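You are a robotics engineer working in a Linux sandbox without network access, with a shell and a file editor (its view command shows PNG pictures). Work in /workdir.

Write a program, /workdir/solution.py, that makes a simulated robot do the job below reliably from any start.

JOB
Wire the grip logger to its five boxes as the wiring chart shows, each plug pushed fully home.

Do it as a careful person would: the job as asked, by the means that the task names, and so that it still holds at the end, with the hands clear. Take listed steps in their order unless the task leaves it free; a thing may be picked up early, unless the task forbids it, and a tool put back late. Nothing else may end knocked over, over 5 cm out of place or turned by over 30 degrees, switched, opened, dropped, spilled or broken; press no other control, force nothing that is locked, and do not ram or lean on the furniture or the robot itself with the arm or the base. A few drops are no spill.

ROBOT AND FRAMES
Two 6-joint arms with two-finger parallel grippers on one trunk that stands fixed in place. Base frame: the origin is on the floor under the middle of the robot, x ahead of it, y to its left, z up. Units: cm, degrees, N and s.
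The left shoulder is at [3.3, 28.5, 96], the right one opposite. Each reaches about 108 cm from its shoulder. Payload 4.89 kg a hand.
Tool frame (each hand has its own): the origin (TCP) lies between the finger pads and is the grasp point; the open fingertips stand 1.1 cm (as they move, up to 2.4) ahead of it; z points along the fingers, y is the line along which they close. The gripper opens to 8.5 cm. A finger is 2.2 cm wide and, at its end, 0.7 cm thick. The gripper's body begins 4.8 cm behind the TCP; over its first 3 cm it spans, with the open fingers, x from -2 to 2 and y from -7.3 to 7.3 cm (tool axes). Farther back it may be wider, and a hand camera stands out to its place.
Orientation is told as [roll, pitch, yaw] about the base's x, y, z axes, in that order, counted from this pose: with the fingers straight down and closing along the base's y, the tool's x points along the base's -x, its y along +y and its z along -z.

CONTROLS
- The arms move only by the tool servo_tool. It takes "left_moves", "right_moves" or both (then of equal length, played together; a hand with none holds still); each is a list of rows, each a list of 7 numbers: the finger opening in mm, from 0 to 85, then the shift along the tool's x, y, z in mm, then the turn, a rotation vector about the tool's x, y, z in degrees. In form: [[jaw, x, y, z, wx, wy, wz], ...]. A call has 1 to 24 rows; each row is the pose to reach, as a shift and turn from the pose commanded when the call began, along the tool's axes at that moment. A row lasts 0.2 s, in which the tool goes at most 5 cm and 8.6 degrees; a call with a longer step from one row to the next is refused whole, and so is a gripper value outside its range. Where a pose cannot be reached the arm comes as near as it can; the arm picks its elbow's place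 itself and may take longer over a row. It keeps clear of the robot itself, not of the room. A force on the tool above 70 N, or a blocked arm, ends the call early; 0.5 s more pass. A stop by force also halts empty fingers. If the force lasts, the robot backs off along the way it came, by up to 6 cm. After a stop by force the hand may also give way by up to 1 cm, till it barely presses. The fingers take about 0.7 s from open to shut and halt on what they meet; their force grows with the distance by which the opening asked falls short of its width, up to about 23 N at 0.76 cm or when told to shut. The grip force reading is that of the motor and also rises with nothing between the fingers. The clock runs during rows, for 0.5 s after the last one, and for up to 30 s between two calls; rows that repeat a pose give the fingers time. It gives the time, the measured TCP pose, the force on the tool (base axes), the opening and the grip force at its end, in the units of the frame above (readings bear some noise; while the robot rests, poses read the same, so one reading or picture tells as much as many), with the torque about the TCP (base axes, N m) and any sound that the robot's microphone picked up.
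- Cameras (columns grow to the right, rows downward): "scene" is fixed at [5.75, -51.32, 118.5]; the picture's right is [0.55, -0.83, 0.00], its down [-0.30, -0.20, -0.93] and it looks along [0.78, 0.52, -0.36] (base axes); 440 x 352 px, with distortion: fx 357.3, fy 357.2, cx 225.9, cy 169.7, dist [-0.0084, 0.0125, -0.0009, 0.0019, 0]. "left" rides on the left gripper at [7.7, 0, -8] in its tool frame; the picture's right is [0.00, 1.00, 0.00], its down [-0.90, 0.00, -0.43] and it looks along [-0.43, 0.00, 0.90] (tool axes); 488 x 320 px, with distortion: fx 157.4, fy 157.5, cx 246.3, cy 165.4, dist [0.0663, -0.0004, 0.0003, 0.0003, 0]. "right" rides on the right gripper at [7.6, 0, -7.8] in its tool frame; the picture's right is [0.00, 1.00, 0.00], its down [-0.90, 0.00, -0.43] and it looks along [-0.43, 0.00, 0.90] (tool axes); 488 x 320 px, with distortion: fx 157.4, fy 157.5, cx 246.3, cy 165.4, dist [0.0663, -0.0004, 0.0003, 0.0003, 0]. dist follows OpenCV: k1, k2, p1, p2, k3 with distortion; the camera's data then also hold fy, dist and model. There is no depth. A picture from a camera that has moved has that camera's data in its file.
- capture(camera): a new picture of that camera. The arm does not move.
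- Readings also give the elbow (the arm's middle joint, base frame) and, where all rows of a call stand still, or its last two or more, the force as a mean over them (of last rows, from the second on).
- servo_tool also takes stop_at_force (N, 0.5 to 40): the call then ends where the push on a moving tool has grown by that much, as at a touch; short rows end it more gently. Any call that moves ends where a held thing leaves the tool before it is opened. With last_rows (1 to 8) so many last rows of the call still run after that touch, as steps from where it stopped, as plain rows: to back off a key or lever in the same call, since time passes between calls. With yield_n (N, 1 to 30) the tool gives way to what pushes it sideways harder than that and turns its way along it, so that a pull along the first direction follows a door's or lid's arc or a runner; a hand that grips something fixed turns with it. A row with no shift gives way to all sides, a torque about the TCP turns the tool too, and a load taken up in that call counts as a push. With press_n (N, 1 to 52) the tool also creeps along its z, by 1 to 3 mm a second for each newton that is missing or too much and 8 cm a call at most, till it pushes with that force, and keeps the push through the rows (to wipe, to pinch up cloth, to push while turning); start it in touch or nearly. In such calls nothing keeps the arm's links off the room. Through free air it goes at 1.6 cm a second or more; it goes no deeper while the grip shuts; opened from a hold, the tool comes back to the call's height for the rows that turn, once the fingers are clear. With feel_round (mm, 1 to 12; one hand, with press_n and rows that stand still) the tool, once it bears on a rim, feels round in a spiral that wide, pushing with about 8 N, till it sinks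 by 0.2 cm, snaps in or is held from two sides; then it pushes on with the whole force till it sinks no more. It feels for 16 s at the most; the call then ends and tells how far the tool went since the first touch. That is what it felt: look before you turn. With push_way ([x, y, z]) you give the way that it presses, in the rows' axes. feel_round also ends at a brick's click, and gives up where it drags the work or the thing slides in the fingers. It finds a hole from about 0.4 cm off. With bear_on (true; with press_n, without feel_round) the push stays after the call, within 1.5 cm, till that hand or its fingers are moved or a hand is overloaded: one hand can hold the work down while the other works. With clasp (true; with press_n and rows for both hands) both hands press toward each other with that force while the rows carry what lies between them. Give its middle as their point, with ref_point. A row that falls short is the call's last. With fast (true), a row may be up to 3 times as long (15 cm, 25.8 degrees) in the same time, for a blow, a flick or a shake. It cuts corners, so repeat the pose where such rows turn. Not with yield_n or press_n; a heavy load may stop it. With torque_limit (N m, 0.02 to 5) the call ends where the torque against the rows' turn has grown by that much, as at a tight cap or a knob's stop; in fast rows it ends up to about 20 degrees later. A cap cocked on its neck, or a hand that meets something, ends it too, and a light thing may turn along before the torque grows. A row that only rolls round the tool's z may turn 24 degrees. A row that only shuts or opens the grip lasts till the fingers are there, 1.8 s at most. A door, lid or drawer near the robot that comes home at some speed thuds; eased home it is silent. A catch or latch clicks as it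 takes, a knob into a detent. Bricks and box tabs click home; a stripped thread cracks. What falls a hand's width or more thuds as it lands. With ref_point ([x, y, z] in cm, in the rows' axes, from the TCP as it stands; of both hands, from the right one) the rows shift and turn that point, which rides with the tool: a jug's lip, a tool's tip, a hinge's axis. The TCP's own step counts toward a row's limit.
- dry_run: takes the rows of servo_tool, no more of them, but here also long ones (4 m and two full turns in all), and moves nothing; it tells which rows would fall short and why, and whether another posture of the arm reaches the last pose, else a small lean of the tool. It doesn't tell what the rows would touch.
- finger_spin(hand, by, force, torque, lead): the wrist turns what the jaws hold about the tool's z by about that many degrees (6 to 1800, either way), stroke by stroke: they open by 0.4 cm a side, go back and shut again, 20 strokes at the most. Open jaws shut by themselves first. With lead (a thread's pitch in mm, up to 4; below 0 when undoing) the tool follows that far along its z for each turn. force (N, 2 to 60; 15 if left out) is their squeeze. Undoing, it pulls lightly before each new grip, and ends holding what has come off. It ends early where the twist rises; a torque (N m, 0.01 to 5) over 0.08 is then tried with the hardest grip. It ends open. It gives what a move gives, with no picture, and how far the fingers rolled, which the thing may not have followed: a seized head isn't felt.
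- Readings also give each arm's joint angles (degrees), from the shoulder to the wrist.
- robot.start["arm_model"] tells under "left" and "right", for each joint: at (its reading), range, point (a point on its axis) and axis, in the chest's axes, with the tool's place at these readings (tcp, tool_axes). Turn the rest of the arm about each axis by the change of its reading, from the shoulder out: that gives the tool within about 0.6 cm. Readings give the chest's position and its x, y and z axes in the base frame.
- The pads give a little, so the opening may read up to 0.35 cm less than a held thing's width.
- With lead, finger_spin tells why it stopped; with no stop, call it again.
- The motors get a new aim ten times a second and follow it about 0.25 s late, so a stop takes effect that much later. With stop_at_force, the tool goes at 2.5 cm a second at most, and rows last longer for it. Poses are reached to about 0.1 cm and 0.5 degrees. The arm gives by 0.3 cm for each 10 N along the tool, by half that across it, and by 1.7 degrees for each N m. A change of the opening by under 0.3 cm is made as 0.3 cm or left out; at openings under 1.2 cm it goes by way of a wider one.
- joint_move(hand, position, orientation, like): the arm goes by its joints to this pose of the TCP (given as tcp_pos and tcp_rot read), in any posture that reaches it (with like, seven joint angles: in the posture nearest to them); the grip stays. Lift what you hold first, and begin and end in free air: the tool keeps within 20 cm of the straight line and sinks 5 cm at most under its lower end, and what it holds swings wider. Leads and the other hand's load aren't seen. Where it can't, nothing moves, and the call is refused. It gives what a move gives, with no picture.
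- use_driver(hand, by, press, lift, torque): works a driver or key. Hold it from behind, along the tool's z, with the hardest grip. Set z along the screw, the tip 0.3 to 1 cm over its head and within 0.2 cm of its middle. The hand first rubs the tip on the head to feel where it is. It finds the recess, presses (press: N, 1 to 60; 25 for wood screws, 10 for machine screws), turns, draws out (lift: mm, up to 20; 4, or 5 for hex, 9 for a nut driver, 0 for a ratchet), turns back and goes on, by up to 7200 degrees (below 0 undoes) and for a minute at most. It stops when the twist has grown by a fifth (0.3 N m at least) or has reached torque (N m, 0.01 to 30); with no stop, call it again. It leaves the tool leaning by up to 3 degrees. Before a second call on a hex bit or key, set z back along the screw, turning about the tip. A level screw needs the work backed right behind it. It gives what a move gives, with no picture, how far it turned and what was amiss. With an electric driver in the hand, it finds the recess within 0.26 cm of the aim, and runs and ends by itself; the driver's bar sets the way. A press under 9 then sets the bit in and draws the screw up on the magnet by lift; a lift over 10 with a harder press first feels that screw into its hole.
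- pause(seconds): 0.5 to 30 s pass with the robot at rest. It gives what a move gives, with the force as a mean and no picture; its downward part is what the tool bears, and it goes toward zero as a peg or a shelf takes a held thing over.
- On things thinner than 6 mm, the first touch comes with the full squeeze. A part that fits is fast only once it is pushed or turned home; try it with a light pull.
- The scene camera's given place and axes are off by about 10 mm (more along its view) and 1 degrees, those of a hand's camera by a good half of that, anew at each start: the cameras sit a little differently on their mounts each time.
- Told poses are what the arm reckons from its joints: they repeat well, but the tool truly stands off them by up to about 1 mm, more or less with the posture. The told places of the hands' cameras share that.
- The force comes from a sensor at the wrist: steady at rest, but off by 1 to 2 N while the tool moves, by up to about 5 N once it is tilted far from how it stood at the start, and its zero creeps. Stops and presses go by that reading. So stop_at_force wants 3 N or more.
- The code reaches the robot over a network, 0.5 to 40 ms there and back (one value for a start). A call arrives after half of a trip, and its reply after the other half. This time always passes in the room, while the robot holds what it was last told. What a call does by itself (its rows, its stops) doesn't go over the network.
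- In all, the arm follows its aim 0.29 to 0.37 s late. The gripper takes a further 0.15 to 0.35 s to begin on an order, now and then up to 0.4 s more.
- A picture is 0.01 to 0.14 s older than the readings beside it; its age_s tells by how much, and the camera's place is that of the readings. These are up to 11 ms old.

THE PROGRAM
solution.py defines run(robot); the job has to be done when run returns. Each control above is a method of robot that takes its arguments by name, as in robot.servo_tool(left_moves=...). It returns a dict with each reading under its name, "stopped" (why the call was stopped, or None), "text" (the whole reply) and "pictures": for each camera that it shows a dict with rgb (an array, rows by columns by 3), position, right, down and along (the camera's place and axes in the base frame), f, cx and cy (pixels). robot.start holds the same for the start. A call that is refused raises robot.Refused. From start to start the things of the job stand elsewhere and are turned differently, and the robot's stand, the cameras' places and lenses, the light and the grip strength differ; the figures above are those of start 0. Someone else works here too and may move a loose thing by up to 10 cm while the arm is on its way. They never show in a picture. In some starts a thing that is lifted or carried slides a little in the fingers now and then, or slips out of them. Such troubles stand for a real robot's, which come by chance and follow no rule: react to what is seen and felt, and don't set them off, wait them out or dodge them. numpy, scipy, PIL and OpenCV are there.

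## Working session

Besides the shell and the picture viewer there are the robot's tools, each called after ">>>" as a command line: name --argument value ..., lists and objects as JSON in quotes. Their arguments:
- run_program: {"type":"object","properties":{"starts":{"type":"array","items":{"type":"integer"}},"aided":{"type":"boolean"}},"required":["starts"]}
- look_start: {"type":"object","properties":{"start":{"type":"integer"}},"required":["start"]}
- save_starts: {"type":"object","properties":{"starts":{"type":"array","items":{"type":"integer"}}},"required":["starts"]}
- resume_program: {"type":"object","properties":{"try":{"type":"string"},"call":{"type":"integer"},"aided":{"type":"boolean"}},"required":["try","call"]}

Start 0 reads:
clock: 0.0
left_tcp_pos: [52.81, 18.87, 106.46]
left_tcp_rot: [0.0, 0.0, 0.0]
left_contact_force: [0.0, 0.0, 0.0]
left_wrist_torque: [0.0, 0.0, 0.0]
left_width: 8.52
left_finger_force: 0.0
left_joint angles: [11.4, 2.7, 0.0, 98.7, 101.5, 90.0, 11.4]
left_elbow: [7.81, 40.9, 138.5]
right_tcp_pos: [51.77, -21.55, 105.29]
right_tcp_rot: [0.0, 0.0, -0.1]
right_contact_force: [0.0, 0.0, 0.0]
right_wrist_torque: [0.0, 0.0, 0.0]
right_width: 8.52
right_finger_force: 0.1
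right_joint angles: [8.6, 0.2, 0.0, 103.1, 103.3, 90.0, 8.7]
right_elbow: [6.0, -41.3, 138.49]
chest position: [0.0, 0.01, 95.99]
chest axes: [[1.0, -0.0004, 0.0], [0.0004, 1.0, 0.0], [0.0, 0.0, 1.0]]
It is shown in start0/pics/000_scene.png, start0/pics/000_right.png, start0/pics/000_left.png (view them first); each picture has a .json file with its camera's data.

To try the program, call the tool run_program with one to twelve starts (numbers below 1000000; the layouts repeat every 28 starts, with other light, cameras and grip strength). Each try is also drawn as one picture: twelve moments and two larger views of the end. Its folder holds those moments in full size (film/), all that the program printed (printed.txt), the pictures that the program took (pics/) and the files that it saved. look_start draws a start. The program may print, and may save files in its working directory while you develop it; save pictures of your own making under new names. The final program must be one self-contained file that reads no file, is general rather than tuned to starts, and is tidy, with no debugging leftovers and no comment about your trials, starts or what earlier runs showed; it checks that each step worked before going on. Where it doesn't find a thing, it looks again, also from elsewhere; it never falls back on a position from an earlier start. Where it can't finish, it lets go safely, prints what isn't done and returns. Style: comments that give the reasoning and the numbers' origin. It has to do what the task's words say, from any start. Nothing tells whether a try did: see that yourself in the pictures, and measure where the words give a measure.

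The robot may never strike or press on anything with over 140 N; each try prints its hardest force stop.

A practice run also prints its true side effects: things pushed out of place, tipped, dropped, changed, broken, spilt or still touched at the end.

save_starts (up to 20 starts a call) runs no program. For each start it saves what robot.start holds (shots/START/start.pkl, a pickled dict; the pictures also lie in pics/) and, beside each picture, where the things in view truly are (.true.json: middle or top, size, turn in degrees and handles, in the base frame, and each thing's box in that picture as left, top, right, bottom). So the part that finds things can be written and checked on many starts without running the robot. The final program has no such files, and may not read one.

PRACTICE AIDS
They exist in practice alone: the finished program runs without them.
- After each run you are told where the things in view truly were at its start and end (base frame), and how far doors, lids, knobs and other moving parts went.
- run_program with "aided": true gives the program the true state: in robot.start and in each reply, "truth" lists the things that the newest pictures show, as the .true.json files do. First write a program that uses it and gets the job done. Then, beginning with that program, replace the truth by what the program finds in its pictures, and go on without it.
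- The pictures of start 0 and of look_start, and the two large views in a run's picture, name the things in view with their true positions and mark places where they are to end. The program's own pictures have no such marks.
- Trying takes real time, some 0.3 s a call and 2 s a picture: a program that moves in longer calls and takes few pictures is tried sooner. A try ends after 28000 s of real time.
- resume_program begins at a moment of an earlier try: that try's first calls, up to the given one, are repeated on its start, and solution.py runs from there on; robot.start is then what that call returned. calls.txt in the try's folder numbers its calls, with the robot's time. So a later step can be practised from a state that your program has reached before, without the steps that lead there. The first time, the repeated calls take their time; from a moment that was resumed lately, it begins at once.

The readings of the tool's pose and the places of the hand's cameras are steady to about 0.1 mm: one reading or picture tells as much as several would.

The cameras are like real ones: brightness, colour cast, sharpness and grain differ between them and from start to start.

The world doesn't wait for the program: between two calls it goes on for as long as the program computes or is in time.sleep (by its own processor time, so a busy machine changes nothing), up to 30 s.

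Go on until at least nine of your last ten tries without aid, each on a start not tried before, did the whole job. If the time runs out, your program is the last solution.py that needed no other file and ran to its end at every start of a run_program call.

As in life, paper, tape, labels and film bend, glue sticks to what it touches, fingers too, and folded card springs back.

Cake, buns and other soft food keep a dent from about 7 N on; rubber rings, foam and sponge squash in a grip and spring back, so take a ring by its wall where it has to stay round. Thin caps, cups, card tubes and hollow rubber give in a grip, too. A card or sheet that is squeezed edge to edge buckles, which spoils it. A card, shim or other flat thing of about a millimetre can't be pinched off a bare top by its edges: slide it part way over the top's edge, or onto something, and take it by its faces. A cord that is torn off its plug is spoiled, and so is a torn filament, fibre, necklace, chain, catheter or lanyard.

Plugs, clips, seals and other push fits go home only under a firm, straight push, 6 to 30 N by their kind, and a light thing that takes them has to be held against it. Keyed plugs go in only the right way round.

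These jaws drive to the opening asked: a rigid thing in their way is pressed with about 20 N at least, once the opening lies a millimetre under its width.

```bash
cd /workdir; ls -laR . | head -50; cat start0/pics/*.json; nproc; free -g; python3 -c "import cv2, scipy, numpy; print(cv2.__version__, scipy.__version__, numpy.__version__)"
```

```text
.:
total 16
drwxr-xr-x  4 agent agent 4096 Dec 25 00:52 .
drwxr-xr-x 22 root  root  4096 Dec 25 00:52 ..
drwxr-xr-x  2 agent agent 4096 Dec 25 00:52 pics
drwxr-xr-x  3 agent agent 4096 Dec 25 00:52 start0

./pics:
total 8
drwxr-xr-x 2 agent agent 4096 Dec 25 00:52 .
drwxr-xr-x 4 agent agent 4096 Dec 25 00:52 ..

./start0:
total 12
drwxr-xr-x 3 agent agent 4096 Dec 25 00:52 .
drwxr-xr-x 4 agent agent 4096 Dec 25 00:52 ..
drwxr-xr-x 2 agent agent 4096 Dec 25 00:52 pics

./start0/pics:
total 772
drwxr-xr-x 2 agent agent   4096 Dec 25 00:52 .
drwxr-xr-x 3 agent agent   4096 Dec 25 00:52 ..
-rw-r--r-- 1 agent agent    270 Jan  1  1970 000_left.json
-rw-r--r-- 1 agent agent 249497 Jan  1  1970 000_left.png
-rw-r--r-- 1 agent agent    274 Jan  1  1970 000_right.json
-rw-r--r-- 1 agent agent 243774 Jan  1  1970 000_right.png
-rw-r--r-- 1 agent agent    271 Jan  1  1970 000_scene.json
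-rw-r--r-- 1 agent agent 272071 Jan  1  1970 000_scene.png
{"position": [45.06, 18.86, 114.32], "right": [0.0006, 1.0, -0.0], "down": [0.9025, -0.0005, 0.4306], "along": [0.4306, -0.0003, -0.9025], "f": 157.4, "cx": 246.3, "cy": 165.4, "fy": 157.5, "dist": [0.0663, -0.0004, 0.0003, 0.0003, 0], "model": "radial", "age_s": 0.035}{"position": [44.15, -21.59, 113.18], "right": [0.0018, 1.0, -0.0006], "down": [0.9023, -0.0014, 0.4311], "along": [0.4311, -0.0014, -0.9024], "f": 157.4, "cx": 246.3, "cy": 165.4, "fy": 157.5, "dist": [0.0663, -0.0004, 0.0003, 0.0003, 0], "model": "radial", "age_s": 0.018}{"position": [5.75, -51.32, 118.5], "right": [0.5529, -0.8333, 0.0], "down": [-0.2984, -0.198, -0.9337], "along": [0.778, 0.5162, -0.3581], "f": 357.3, "cx": 225.9, "cy": 169.7, "fy": 357.2, "dist": [-0.0084, 0.0125, -0.0009, 0.0019, 0], "model": "radial", "age_s": 0.04}2
               total        used        free      shared  buff/cache   available
Mem:               3           0           3           0           0           3
Swap:              0           0           0
4.12.0 1.16.1 2.3.5
```

View /workdir/start0/pics/000_scene.png

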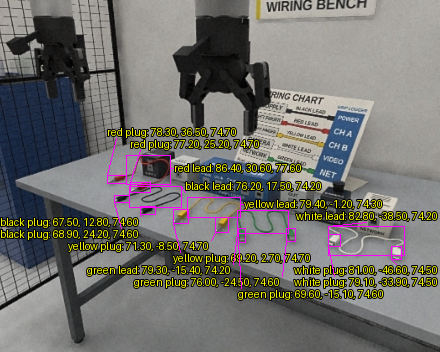

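View /workdir/start0/pics/000_right.png

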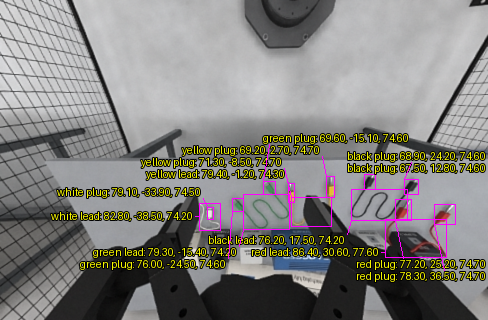

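View /workdir/start0/pics/000_left.png

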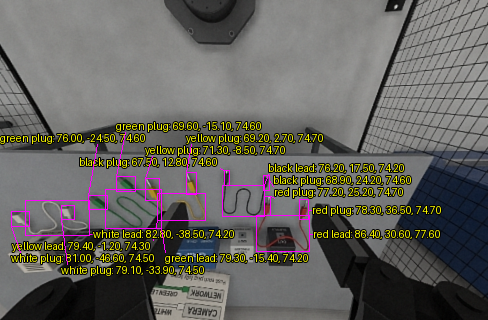

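>>> save_starts --starts '[0,1,2,3,4,5,6,7,8,9,10,11,12,13]'

```text
shots/0: start.pkl, pics/000_scene.true.json, pics/000_right.true.json, pics/000_left.true.json
shots/1: start.pkl, pics/000_scene.true.json, pics/000_right.true.json, pics/000_left.true.json
shots/2: start.pkl, pics/000_scene.true.json, pics/000_right.true.json, pics/000_left.true.json
shots/3: start.pkl, pics/000_scene.true.json, pics/000_right.true.json, pics/000_left.true.json
shots/4: start.pkl, pics/000_scene.true.json, pics/000_right.true.json, pics/000_left.true.json
shots/5: start.pkl, pics/000_scene.true.json, pics/000_right.true.json, pics/000_left.true.json
shots/6: start.pkl, pics/000_scene.true.json, pics/000_right.true.json, pics/000_left.true.json
shots/7: start.pkl, pics/000_scene.true.json, pics/000_right.true.json, pics/000_left.true.json
shots/8: start.pkl, pics/000_scene.true.json, pics/000_right.true.json, pics/000_left.true.json
shots/9: start.pkl, pics/000_scene.true.json, pics/000_right.true.json, pics/000_left.true.json
shots/10: start.pkl, pics/000_scene.true.json, pics/000_right.true.json, pics/000_left.true.json
shots/11: start.pkl, pics/000_scene.true.json, pics/000_right.true.json, pics/000_left.true.json
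shots/12: start.pkl, pics/000_scene.true.json, pics/000_right.true.json, pics/000_left.true.json
shots/13: start.pkl, pics/000_scene.true.json, pics/000_right.true.json, pics/000_left.true.json
```

>>> look_start --start 1

```text
clock: 0.0
left_tcp_pos: [52.91, 18.6, 111.92]
left_tcp_rot: [0.1, 0.1, 0.0]
left_contact_force: [0.0, 0.0, 0.0]
left_wrist_torque: [0.0, 0.0, 0.0]
left_width: 8.53
left_finger_force: 0.1
left_joint angles: [11.7, 2.1, 0.0, 91.3, 93.3, 90.1, 11.8]
left_elbow: [7.4, 41.01, 138.49]
right_tcp_pos: [54.31, -28.89, 104.05]
right_tcp_rot: [0.1, -0.2, 0.1]
right_contact_force: [0.0, 0.0, 0.0]
right_wrist_torque: [0.0, 0.0, 0.0]
right_width: 8.53
right_finger_force: 0.2
right_joint angles: [-0.4, 0.4, 0.0, 104.8, 105.4, 89.9, -0.5]
right_elbow: [6.3, -41.32, 138.49]
chest position: [-0.01, 0.01, 95.99]
chest axes: [[1.0, 0.0, 0.0], [0.0, 1.0, 0.0], [0.0, 0.0, 1.0]]
pictures: runs/002_start1/pics/000_scene.png, runs/002_start1/pics/000_right.png, runs/002_start1/pics/000_left.png
```

```bash
cd /workdir; ls -R shots/0; cat shots/0/pics/000_scene.true.json; echo; cat shots/0/pics/000_left.true.json; python3 -c "
import pickle
d=pickle.load(open('shots/0/start.pkl','rb'))
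for k,v in d.items():
    if k=='pictures':
        for c,p in v.items():
            print(c,{a:(b if a!='rgb' else b.shape) for a,b in p.items()})
    else: print(k,v)
"
```

```text
shots/0:
pics
start.pkl

shots/0/pics:
000_left.json
000_left.png
000_left.true.json
000_right.json
000_right.png
000_right.true.json
000_scene.json
000_scene.png
000_scene.true.json
{"time_s": 0.0, "things": [{"name": "black lead", "centre": [76.2, 17.5, 74.2], "corners": [[80.1, 11.8, 74.2], [81.1, 21.9, 74.2], [71.2, 23.9, 74.6], [69.7, 12.6, 74.6]], "top_z": 74.6, "box": [129, 186, 181, 207]}, {"name": "black plug", "centre": [67.5, 12.8, 74.6], "size": [1.3, 1.3, 4.8], "yaw": 83.0, "tilt": 90, "foot_top_z": [74.0, 75.3], "box": [140, 206, 155, 214]}, {"name": "black plug", "centre": [68.9, 24.2, 74.6], "size": [1.3, 1.3, 4.8], "yaw": 83.0, "tilt": 90, "foot_top_z": [74.0, 75.3], "box": [114, 195, 129, 202]}, {"name": "red lead", "centre": [86.4, 30.6, 77.6], "corners": [[87.2, 21.8, 79.2], [90.7, 38.5, 78.1], [81.8, 36.2, 74.8], [80.7, 24.8, 74.8]], "top_z": 81.2, "box": [126, 155, 170, 184]}, {"name": "red plug", "centre": [77.2, 25.2, 74.7], "size": [1.5, 1.5, 7.2], "yaw": 84.0, "tilt": 90, "foot_top_z": [74.0, 75.5], "box": [130, 182, 150, 192]}, {"name": "red plug", "centre": [78.3, 36.5, 74.7], "size": [1.5, 1.5, 7.2], "yaw": 84.0, "tilt": 90, "foot_top_z": [74.0, 75.5], "box": [107, 175, 126, 183]}, {"name": "yellow lead", "centre": [79.4, -1.2, 74.3], "corners": [[74.7, -7.9, 74.7], [84.1, -6.0, 74.2], [82.5, 4.8, 74.2], [72.7, 3.3, 74.7]], "top_z": 74.7, "box": [187, 197, 240, 217]}, {"name": "yellow plug", "centre": [71.3, -8.5, 74.7], "size": [1.5, 1.5, 7.2], "yaw": 101.0, "tilt": 90, "foot_top_z": [74.0, 75.5], "box": [215, 217, 228, 232]}, {"name": "yellow plug", "centre":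 [69.2, 2.7, 74.7], "size": [1.5, 1.5, 7.2], "yaw": 101.0, "tilt": 90, "foot_top_z": [74.0, 75.5], "box": [173, 209, 188, 223]}, {"name": "white lead", "centre": [82.8, -38.5, 74.2], "corners": [[83.2, -46.3, 74.5], [87.3, -46.9, 74.2], [85.4, -31.3, 74.2], [75.8, -36.4, 74.3]], "top_z": 74.5, "box": [328, 226, 404, 255]}, {"name": "white plug", "centre": [81.0, -46.6, 74.5], "size": [1.7, 1.1, 4.7], "yaw": 97.0, "tilt": 90, "foot_top_z": [74.0, 75.1], "box": [391, 246, 401, 259]}, {"name": "white plug", "centre": [79.1, -33.9, 74.5], "size": [1.7, 1.1, 4.7], "yaw": 84.0, "tilt": 90, "foot_top_z": [74.0, 75.1], "box": [328, 234, 340, 246]}, {"name": "green lead", "centre": [79.3, -15.4, 74.2], "corners": [[78.0, -23.2, 74.6], [86.1, -17.4, 74.2], [80.7, -8.3, 74.2], [71.7, -13.7, 74.6]], "top_z": 74.6, "box": [237, 210, 288, 233]}, {"name": "green plug", "centre": [76.0, -24.5, 74.6], "size": [1.5, 1.3, 5.1], "yaw": 124.0, "tilt": 90, "foot_top_z": [74.0, 75.3], "box": [286, 228, 295, 241]}, {"name": "green plug", "centre": [69.6, -15.1, 74.6], "size": [1.5, 1.3, 5.1], "yaw": 124.0, "tilt": 90, "foot_top_z": [74.0, 75.3], "box": [238, 228, 245, 242]}]}
{"time_s": 0.0, "things": [{"name": "black lead", "centre": [76.2, 17.5, 74.2], "corners": [[80.1, 11.8, 74.2], [81.1, 21.9, 74.2], [71.2, 23.9, 74.6], [69.7, 12.6, 74.6]], "top_z": 74.6, "box": [222, 185, 264, 216]}, {"name": "black plug", "centre": [67.5, 12.8, 74.6], "size": [1.3, 1.3, 4.8], "yaw": 83.0, "tilt": 90, "foot_top_z": [74.0, 75.3], "box": [224, 170, 229, 185]}, {"name": "black plug", "centre": [68.9, 24.2, 74.6], "size": [1.3, 1.3, 4.8], "yaw": 83.0, "tilt": 90, "foot_top_z": [74.0, 75.3], "box": [263, 175, 269, 190]}, {"name": "red lead", "centre": [86.4, 30.6, 77.6], "corners": [[87.2, 21.8, 79.2], [90.7,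 38.5, 78.1], [81.8, 36.2, 74.8], [80.7, 24.8, 74.8]], "top_z": 81.2, "box": [256, 215, 309, 251]}, {"name": "red plug", "centre": [77.2, 25.2, 74.7], "size": [1.5, 1.5, 7.2], "yaw": 84.0, "tilt": 90, "foot_top_z": [74.0, 75.5], "box": [264, 196, 270, 215]}, {"name": "red plug", "centre": [78.3, 36.5, 74.7], "size": [1.5, 1.5, 7.2], "yaw": 84.0, "tilt": 90, "foot_top_z": [74.0, 75.5], "box": [299, 199, 308, 219]}, {"name": "yellow lead", "centre": [79.4, -1.2, 74.3], "corners": [[74.7, -7.9, 74.7], [84.1, -6.0, 74.2], [82.5, 4.8, 74.2], [72.7, 3.3, 74.7]], "top_z": 74.7, "box": [157, 193, 205, 220]}, {"name": "yellow plug", "centre": [71.3, -8.5, 74.7], "size": [1.5, 1.5, 7.2], "yaw": 101.0, "tilt": 90, "foot_top_z": [74.0, 75.5], "box": [145, 178, 159, 200]}, {"name": "yellow plug", "centre": [69.2, 2.7, 74.7], "size": [1.5, 1.5, 7.2], "yaw": 101.0, "tilt": 90, "foot_top_z": [74.0, 75.5], "box": [186, 172, 196, 194]}, {"name": "white lead", "centre": [82.8, -38.5, 74.2], "corners": [[83.2, -46.3, 74.5], [87.3, -46.9, 74.2], [85.4, -31.3, 74.2], [75.8, -36.4, 74.3]], "top_z": 74.5, "box": [25, 200, 89, 235]}, {"name": "white plug", "centre": [81.0, -46.6, 74.5], "size": [1.7, 1.1, 4.7], "yaw": 97.0, "tilt": 90, "foot_top_z": [74.0, 75.1], "box": [11, 211, 29, 226]}, {"name": "white plug", "centre": [79.1, -33.9, 74.5], "size": [1.7, 1.1, 4.7], "yaw": 84.0, "tilt": 90, "foot_top_z": [74.0, 75.1], "box": [61, 205, 74, 219]}, {"name": "green lead", "centre": [79.3, -15.4, 74.2], "corners": [[78.0, -23.2, 74.6], [86.1, -17.4, 74.2], [80.7, -8.3, 74.2], [71.7, -13.7, 74.6]], "top_z": 74.6, "box": [105, 189, 161, 228]}, {"name": "green plug", "centre": [76.0, -24.5, 74.6], "size": [1.5, 1.3, 5.1], "yaw": 124.0, "tilt": 90, "foot_top_z": [74.0, 75.3], "box": [88, 195, 107, 209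]}, {"name": "green plug", "centre": [69.6, -15.1, 74.6], "size": [1.5, 1.3, 5.1], "yaw": 124.0, "tilt": 90, "foot_top_z": [74.0, 75.3], "box": [116, 176, 135, 191]}]}stopped None
text clock: 0.0
left_tcp_pos: [52.81, 18.87, 106.46]
left_tcp_rot: [0.0, 0.0, 0.0]
left_contact_force: [0.0, 0.0, 0.0]
left_wrist_torque: [0.0, 0.0, 0.0]
left_width: 8.52
left_finger_force: 0.0
left_joint angles: [11.4, 2.7, 0.0, 98.7, 101.5, 90.0, 11.4]
left_elbow: [7.81, 40.9, 138.5]
right_tcp_pos: [51.77, -21.55, 105.29]
right_tcp_rot: [0.0, 0.0, -0.1]
right_contact_force: [0.0, 0.0, 0.0]
right_wrist_torque: [0.0, 0.0, 0.0]
right_width: 8.52
right_finger_force: 0.1
right_joint angles: [8.6, 0.2, 0.0, 103.1, 103.3, 90.0, 8.7]
right_elbow: [6.0, -41.3, 138.49]
chest position: [0.0, 0.01, 95.99]
chest axes: [[1.0, -0.0004, 0.0], [0.0004, 1.0, 0.0], [0.0, 0.0, 1.0]]
clock 0.0
left_tcp_pos [52.81, 18.87, 106.46]
left_tcp_rot [0.0, 0.0, 0.0]
left_contact_force [0.0, 0.0, 0.0]
left_wrist_torque [0.0, 0.0, 0.0]
left_width 8.52
left_finger_force 0.0
left_joint angles [11.4, 2.7, 0.0, 98.7, 101.5, 90.0, 11.4]
left_elbow [7.81, 40.9, 138.5]
right_tcp_pos [51.77, -21.55, 105.29]
right_tcp_rot [0.0, 0.0, -0.1]
right_contact_force [0.0, 0.0, 0.0]
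right_wrist_torque [0.0, 0.0, 0.0]
right_width 8.52
right_finger_force 0.1
right_joint angles [8.6, 0.2, 0.0, 103.1, 103.3, 90.0, 8.7]
right_elbow [6.0, -41.3, 138.49]
chest position [0.0, 0.01, 95.99]
chest axes [[1.0, -0.0004, 0.0], [0.0004, 1.0, 0.0], [0.0, 0.0, 1.0]]
scene {'position': array([  5.75, -51.32, 118.5 ]), 'right': array([ 0.5529, -0.8333,  0.    ]), 'down': array([-0.2984, -0.198 , -0.9337]), 'along': array([ 0.778 ,  0.5162, -0.3581]), 'f': 357.3, 'cx': 225.9, 'cy': 169.7, 'fy': 357.2, 'dist': array([-0.0084,  0.0125, -0.0009,  0.0019,  0.    ]), 'model': 'radial', 'age_s': 0.04, 'rgb': (352, 440, 3)}
right {'position': array([ 44.15, -21.59, 113.18]), 'right': array([ 1.8e-03,  1.0e+00, -6.0e-04]), 'down': array([ 0.9023, -0.0014,  0.4311]), 'along': array([ 0.4311, -0.0014, -0.9024]), 'f': 157.4, 'cx': 246.3, 'cy': 165.4, 'fy': 157.5, 'dist': array([ 0.0663, -0.0004,  0.0003,  0.0003,  0.    ]), 'model': 'radial', 'age_s': 0.018, 'rgb': (320, 488, 3)}
left {'position': array([ 45.06,  18.86, 114.32]), 'right': array([ 6.e-04,  1.e+00, -0.e+00]), 'down': array([ 9.025e-01, -5.000e-04,  4.306e-01]), 'along': array([ 4.306e-01, -3.000e-04, -9.025e-01]), 'f': 157.4, 'cx': 246.3, 'cy': 165.4, 'fy': 157.5, 'dist': array([ 0.0663, -0.0004,  0.0003,  0.0003,  0.    ]), 'model': 'radial', 'age_s': 0.035, 'rgb': (320, 488, 3)}
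arm_model {'left': {'at': [11.4, 2.71, 0.0, 98.74, 101.48, 89.99, 11.43], 'range': [[-170.0, 170.0], [-95.0, 112.0], [0.0, 0.0], [2.0, 164.0], [-66.0, 273.0], [-170.0, 170.0], [-175.0, 175.0]], 'point': [[6.0, 42.0, 0.0], [3.27, 28.47, 0.0], [3.27, 28.47, 0.0], [7.83, 40.92, 42.45], [45.49, 33.32, 34.67], [42.98, 20.87, 34.67], [52.79, 18.89, 24.67]], 'axis': [[0.0, 0.0, -1.0], [0.1977, 0.9803, 0.0], [0.0, 0.0, 0.0], [0.1977, 0.9803, 0.0], [-0.1977, -0.9803, 0.0], [0.9803, -0.1977, 0.0004], [-0.0004, 0.0002, 1.0]], 'slides': [False, False, False, False, False, False, False], 'tcp': [52.79, 18.89, 10.47], 'tool_axes': [[-1.0, -0.0004, -0.0004], [-0.0004, 1.0, -0.0002], [0.0004, -0.0002, -1.0]]}, 'right': {'at': [8.6, 0.2, 0.0, 103.09, 103.33, 90.04, 8.65], 'range': [[-170.0, 170.0], [-95.0, 112.0], [0.0, 0.0], [2.0, 164.0], [-66.0, 273.0], [-170.0, 170.0], [-175.0, 175.0]], 'point': [[6.0, -42.0, 0.0], [3.94, -28.36, 0.0], [3.94, -28.36, 0.0], [6.04, -41.29, 42.5], [43.76, -35.58, 33.49], [41.86, -23.03, 33.49], [51.76, -21.54, 23.49]], 'axis': [[0.0, 0.0, 1.0], [-0.1495, 0.9888, 0.0], [0.0, 0.0, 0.0], [-0.1495, 0.9888, 0.0], [0.1495, -0.9888, 0.0], [-0.9888, -0.1495, -0.0007], [0.0008, -0.0006, -1.0]], 'slides': [False, False, False, False, False, False, False], 'tcp': [51.77, -21.55, 9.29], 'tool_axes': [[-1.0, 0.0009, -0.0008], [0.0009, 1.0, -0.0006], [0.0008, -0.0006, -1.0]]}}
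```

```bash
cd /workdir; mkdir -p view; python3 -c "
import cv2
im=cv2.imread('shots/0/pics/000_scene.png')
cv2.imwrite('view/a.png',cv2.resize(im[70:300,80:440],None,fx=4,fy=4,interpolation=cv2.INTER_CUBIC))
im=cv2.imread('shots/1/pics/000_scene.png')
cv2.imwrite('view/b.png',cv2.resize(im[70:300,80:440],None,fx=4,fy=4,interpolation=cv2.INTER_CUBIC))
"
```

```text
(no output)
```

View /workdir/view/a.png

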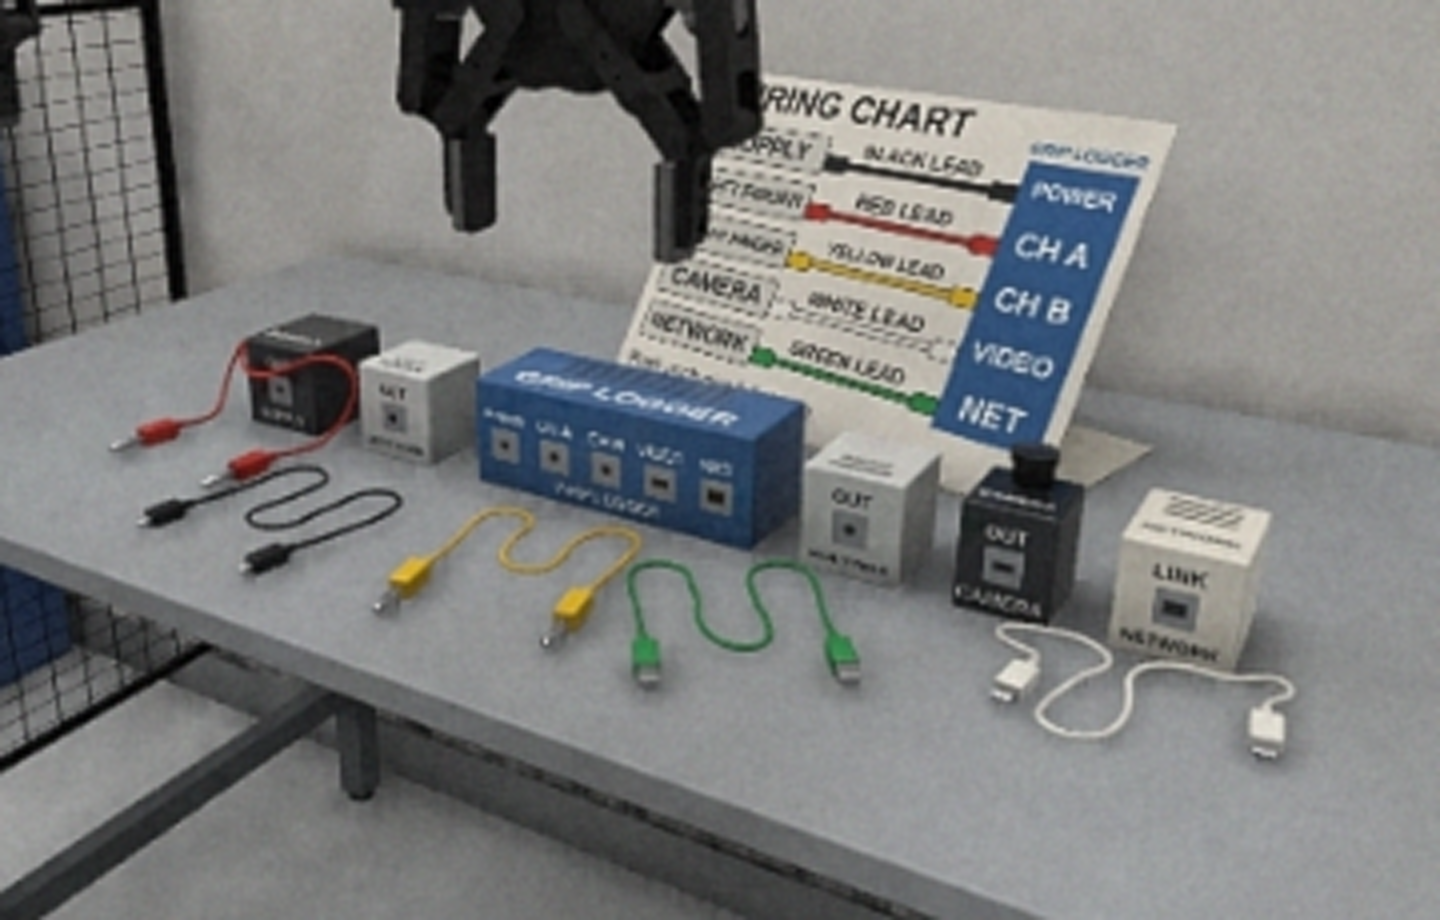

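View /workdir/view/b.png

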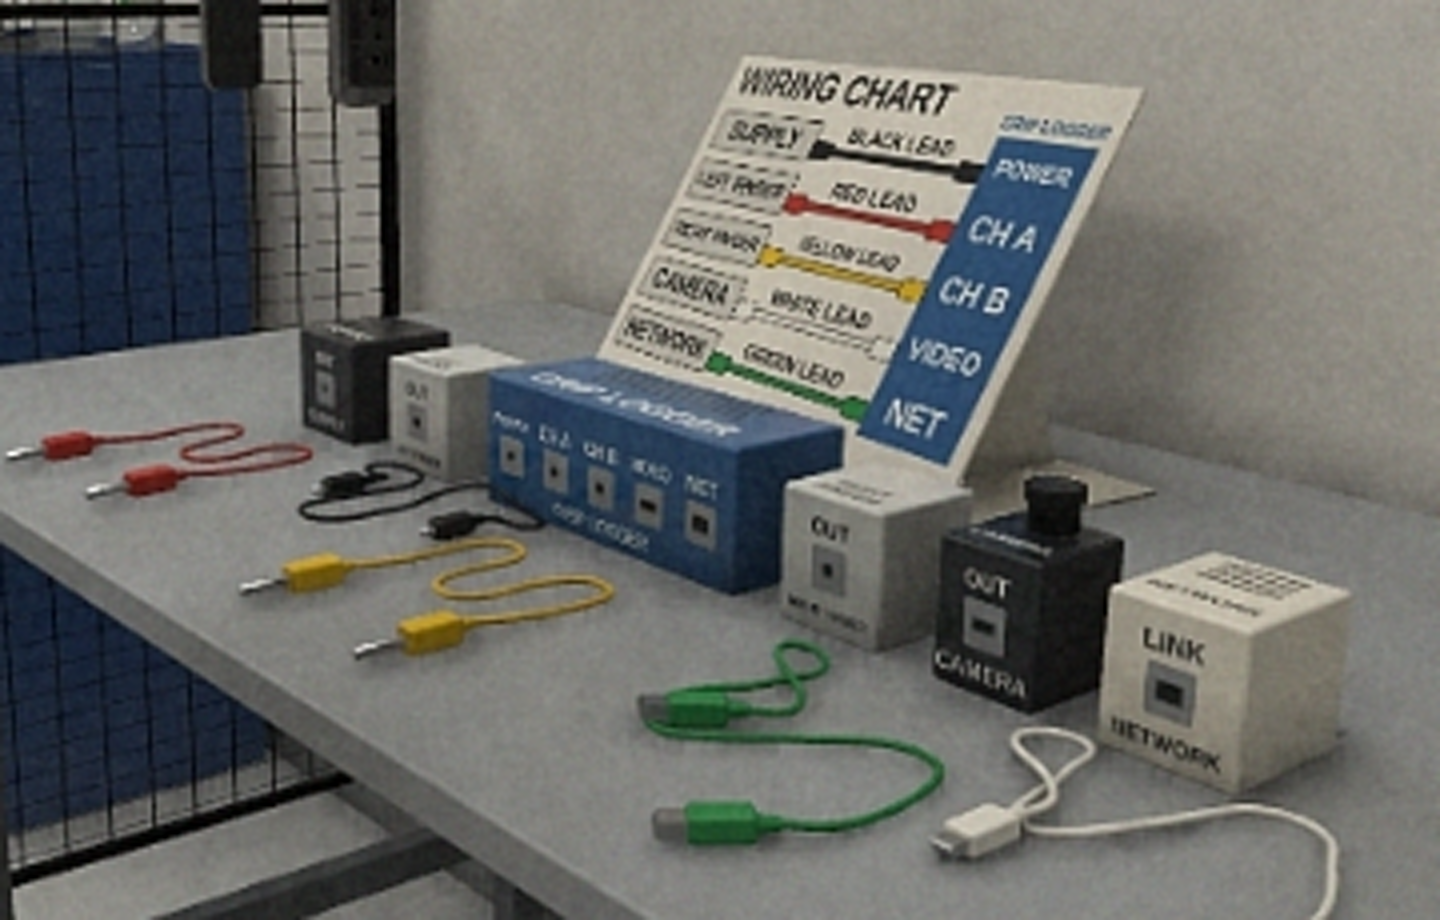

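>>> save_starts --starts '[14,15,16,17,18,19,20,21,22,23,24,25,26,27]'

```text
shots/14: start.pkl, pics/000_scene.true.json, pics/000_right.true.json, pics/000_left.true.json
shots/15: start.pkl, pics/000_scene.true.json, pics/000_right.true.json, pics/000_left.true.json
shots/16: start.pkl, pics/000_scene.true.json, pics/000_right.true.json, pics/000_left.true.json
shots/17: start.pkl, pics/000_scene.true.json, pics/000_right.true.json, pics/000_left.true.json
shots/18: start.pkl, pics/000_scene.true.json, pics/000_right.true.json, pics/000_left.true.json
shots/19: start.pkl, pics/000_scene.true.json, pics/000_right.true.json, pics/000_left.true.json
shots/20: start.pkl, pics/000_scene.true.json, pics/000_right.true.json, pics/000_left.true.json
shots/21: start.pkl, pics/000_scene.true.json, pics/000_right.true.json, pics/000_left.true.json
shots/22: start.pkl, pics/000_scene.true.json, pics/000_right.true.json, pics/000_left.true.json
shots/23: start.pkl, pics/000_scene.true.json, pics/000_right.true.json, pics/000_left.true.json
shots/24: start.pkl, pics/000_scene.true.json, pics/000_right.true.json, pics/000_left.true.json
shots/25: start.pkl, pics/000_scene.true.json, pics/000_right.true.json, pics/000_left.true.json
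shots/26: start.pkl, pics/000_scene.true.json, pics/000_right.true.json, pics/000_left.true.json
shots/27: start.pkl, pics/000_scene.true.json, pics/000_right.true.json, pics/000_left.true.json
```

```bash
cd /workdir; python3 -c "
import cv2, numpy as np
for k in range(0,28,6):
    ims=[]
    for s in range(k,k+6):
        if s<28:
            im=cv2.imread(f'shots/{s}/pics/000_scene.png')
            im=cv2.resize(im[50:352],None,fx=1.8,fy=1.8,interpolation=cv2.INTER_CUBIC)
            cv2.putText(im,str(s),(10,30),0,1,(0,255,255),2)
        else: im=np.zeros_like(ims[0])
        ims.append(im)
    cv2.imwrite(f'view/m{k}.png',np.vstack([np.hstack(ims[i:i+2]) for i in (0,2,4)]))
"
```

```text
(no output)
```

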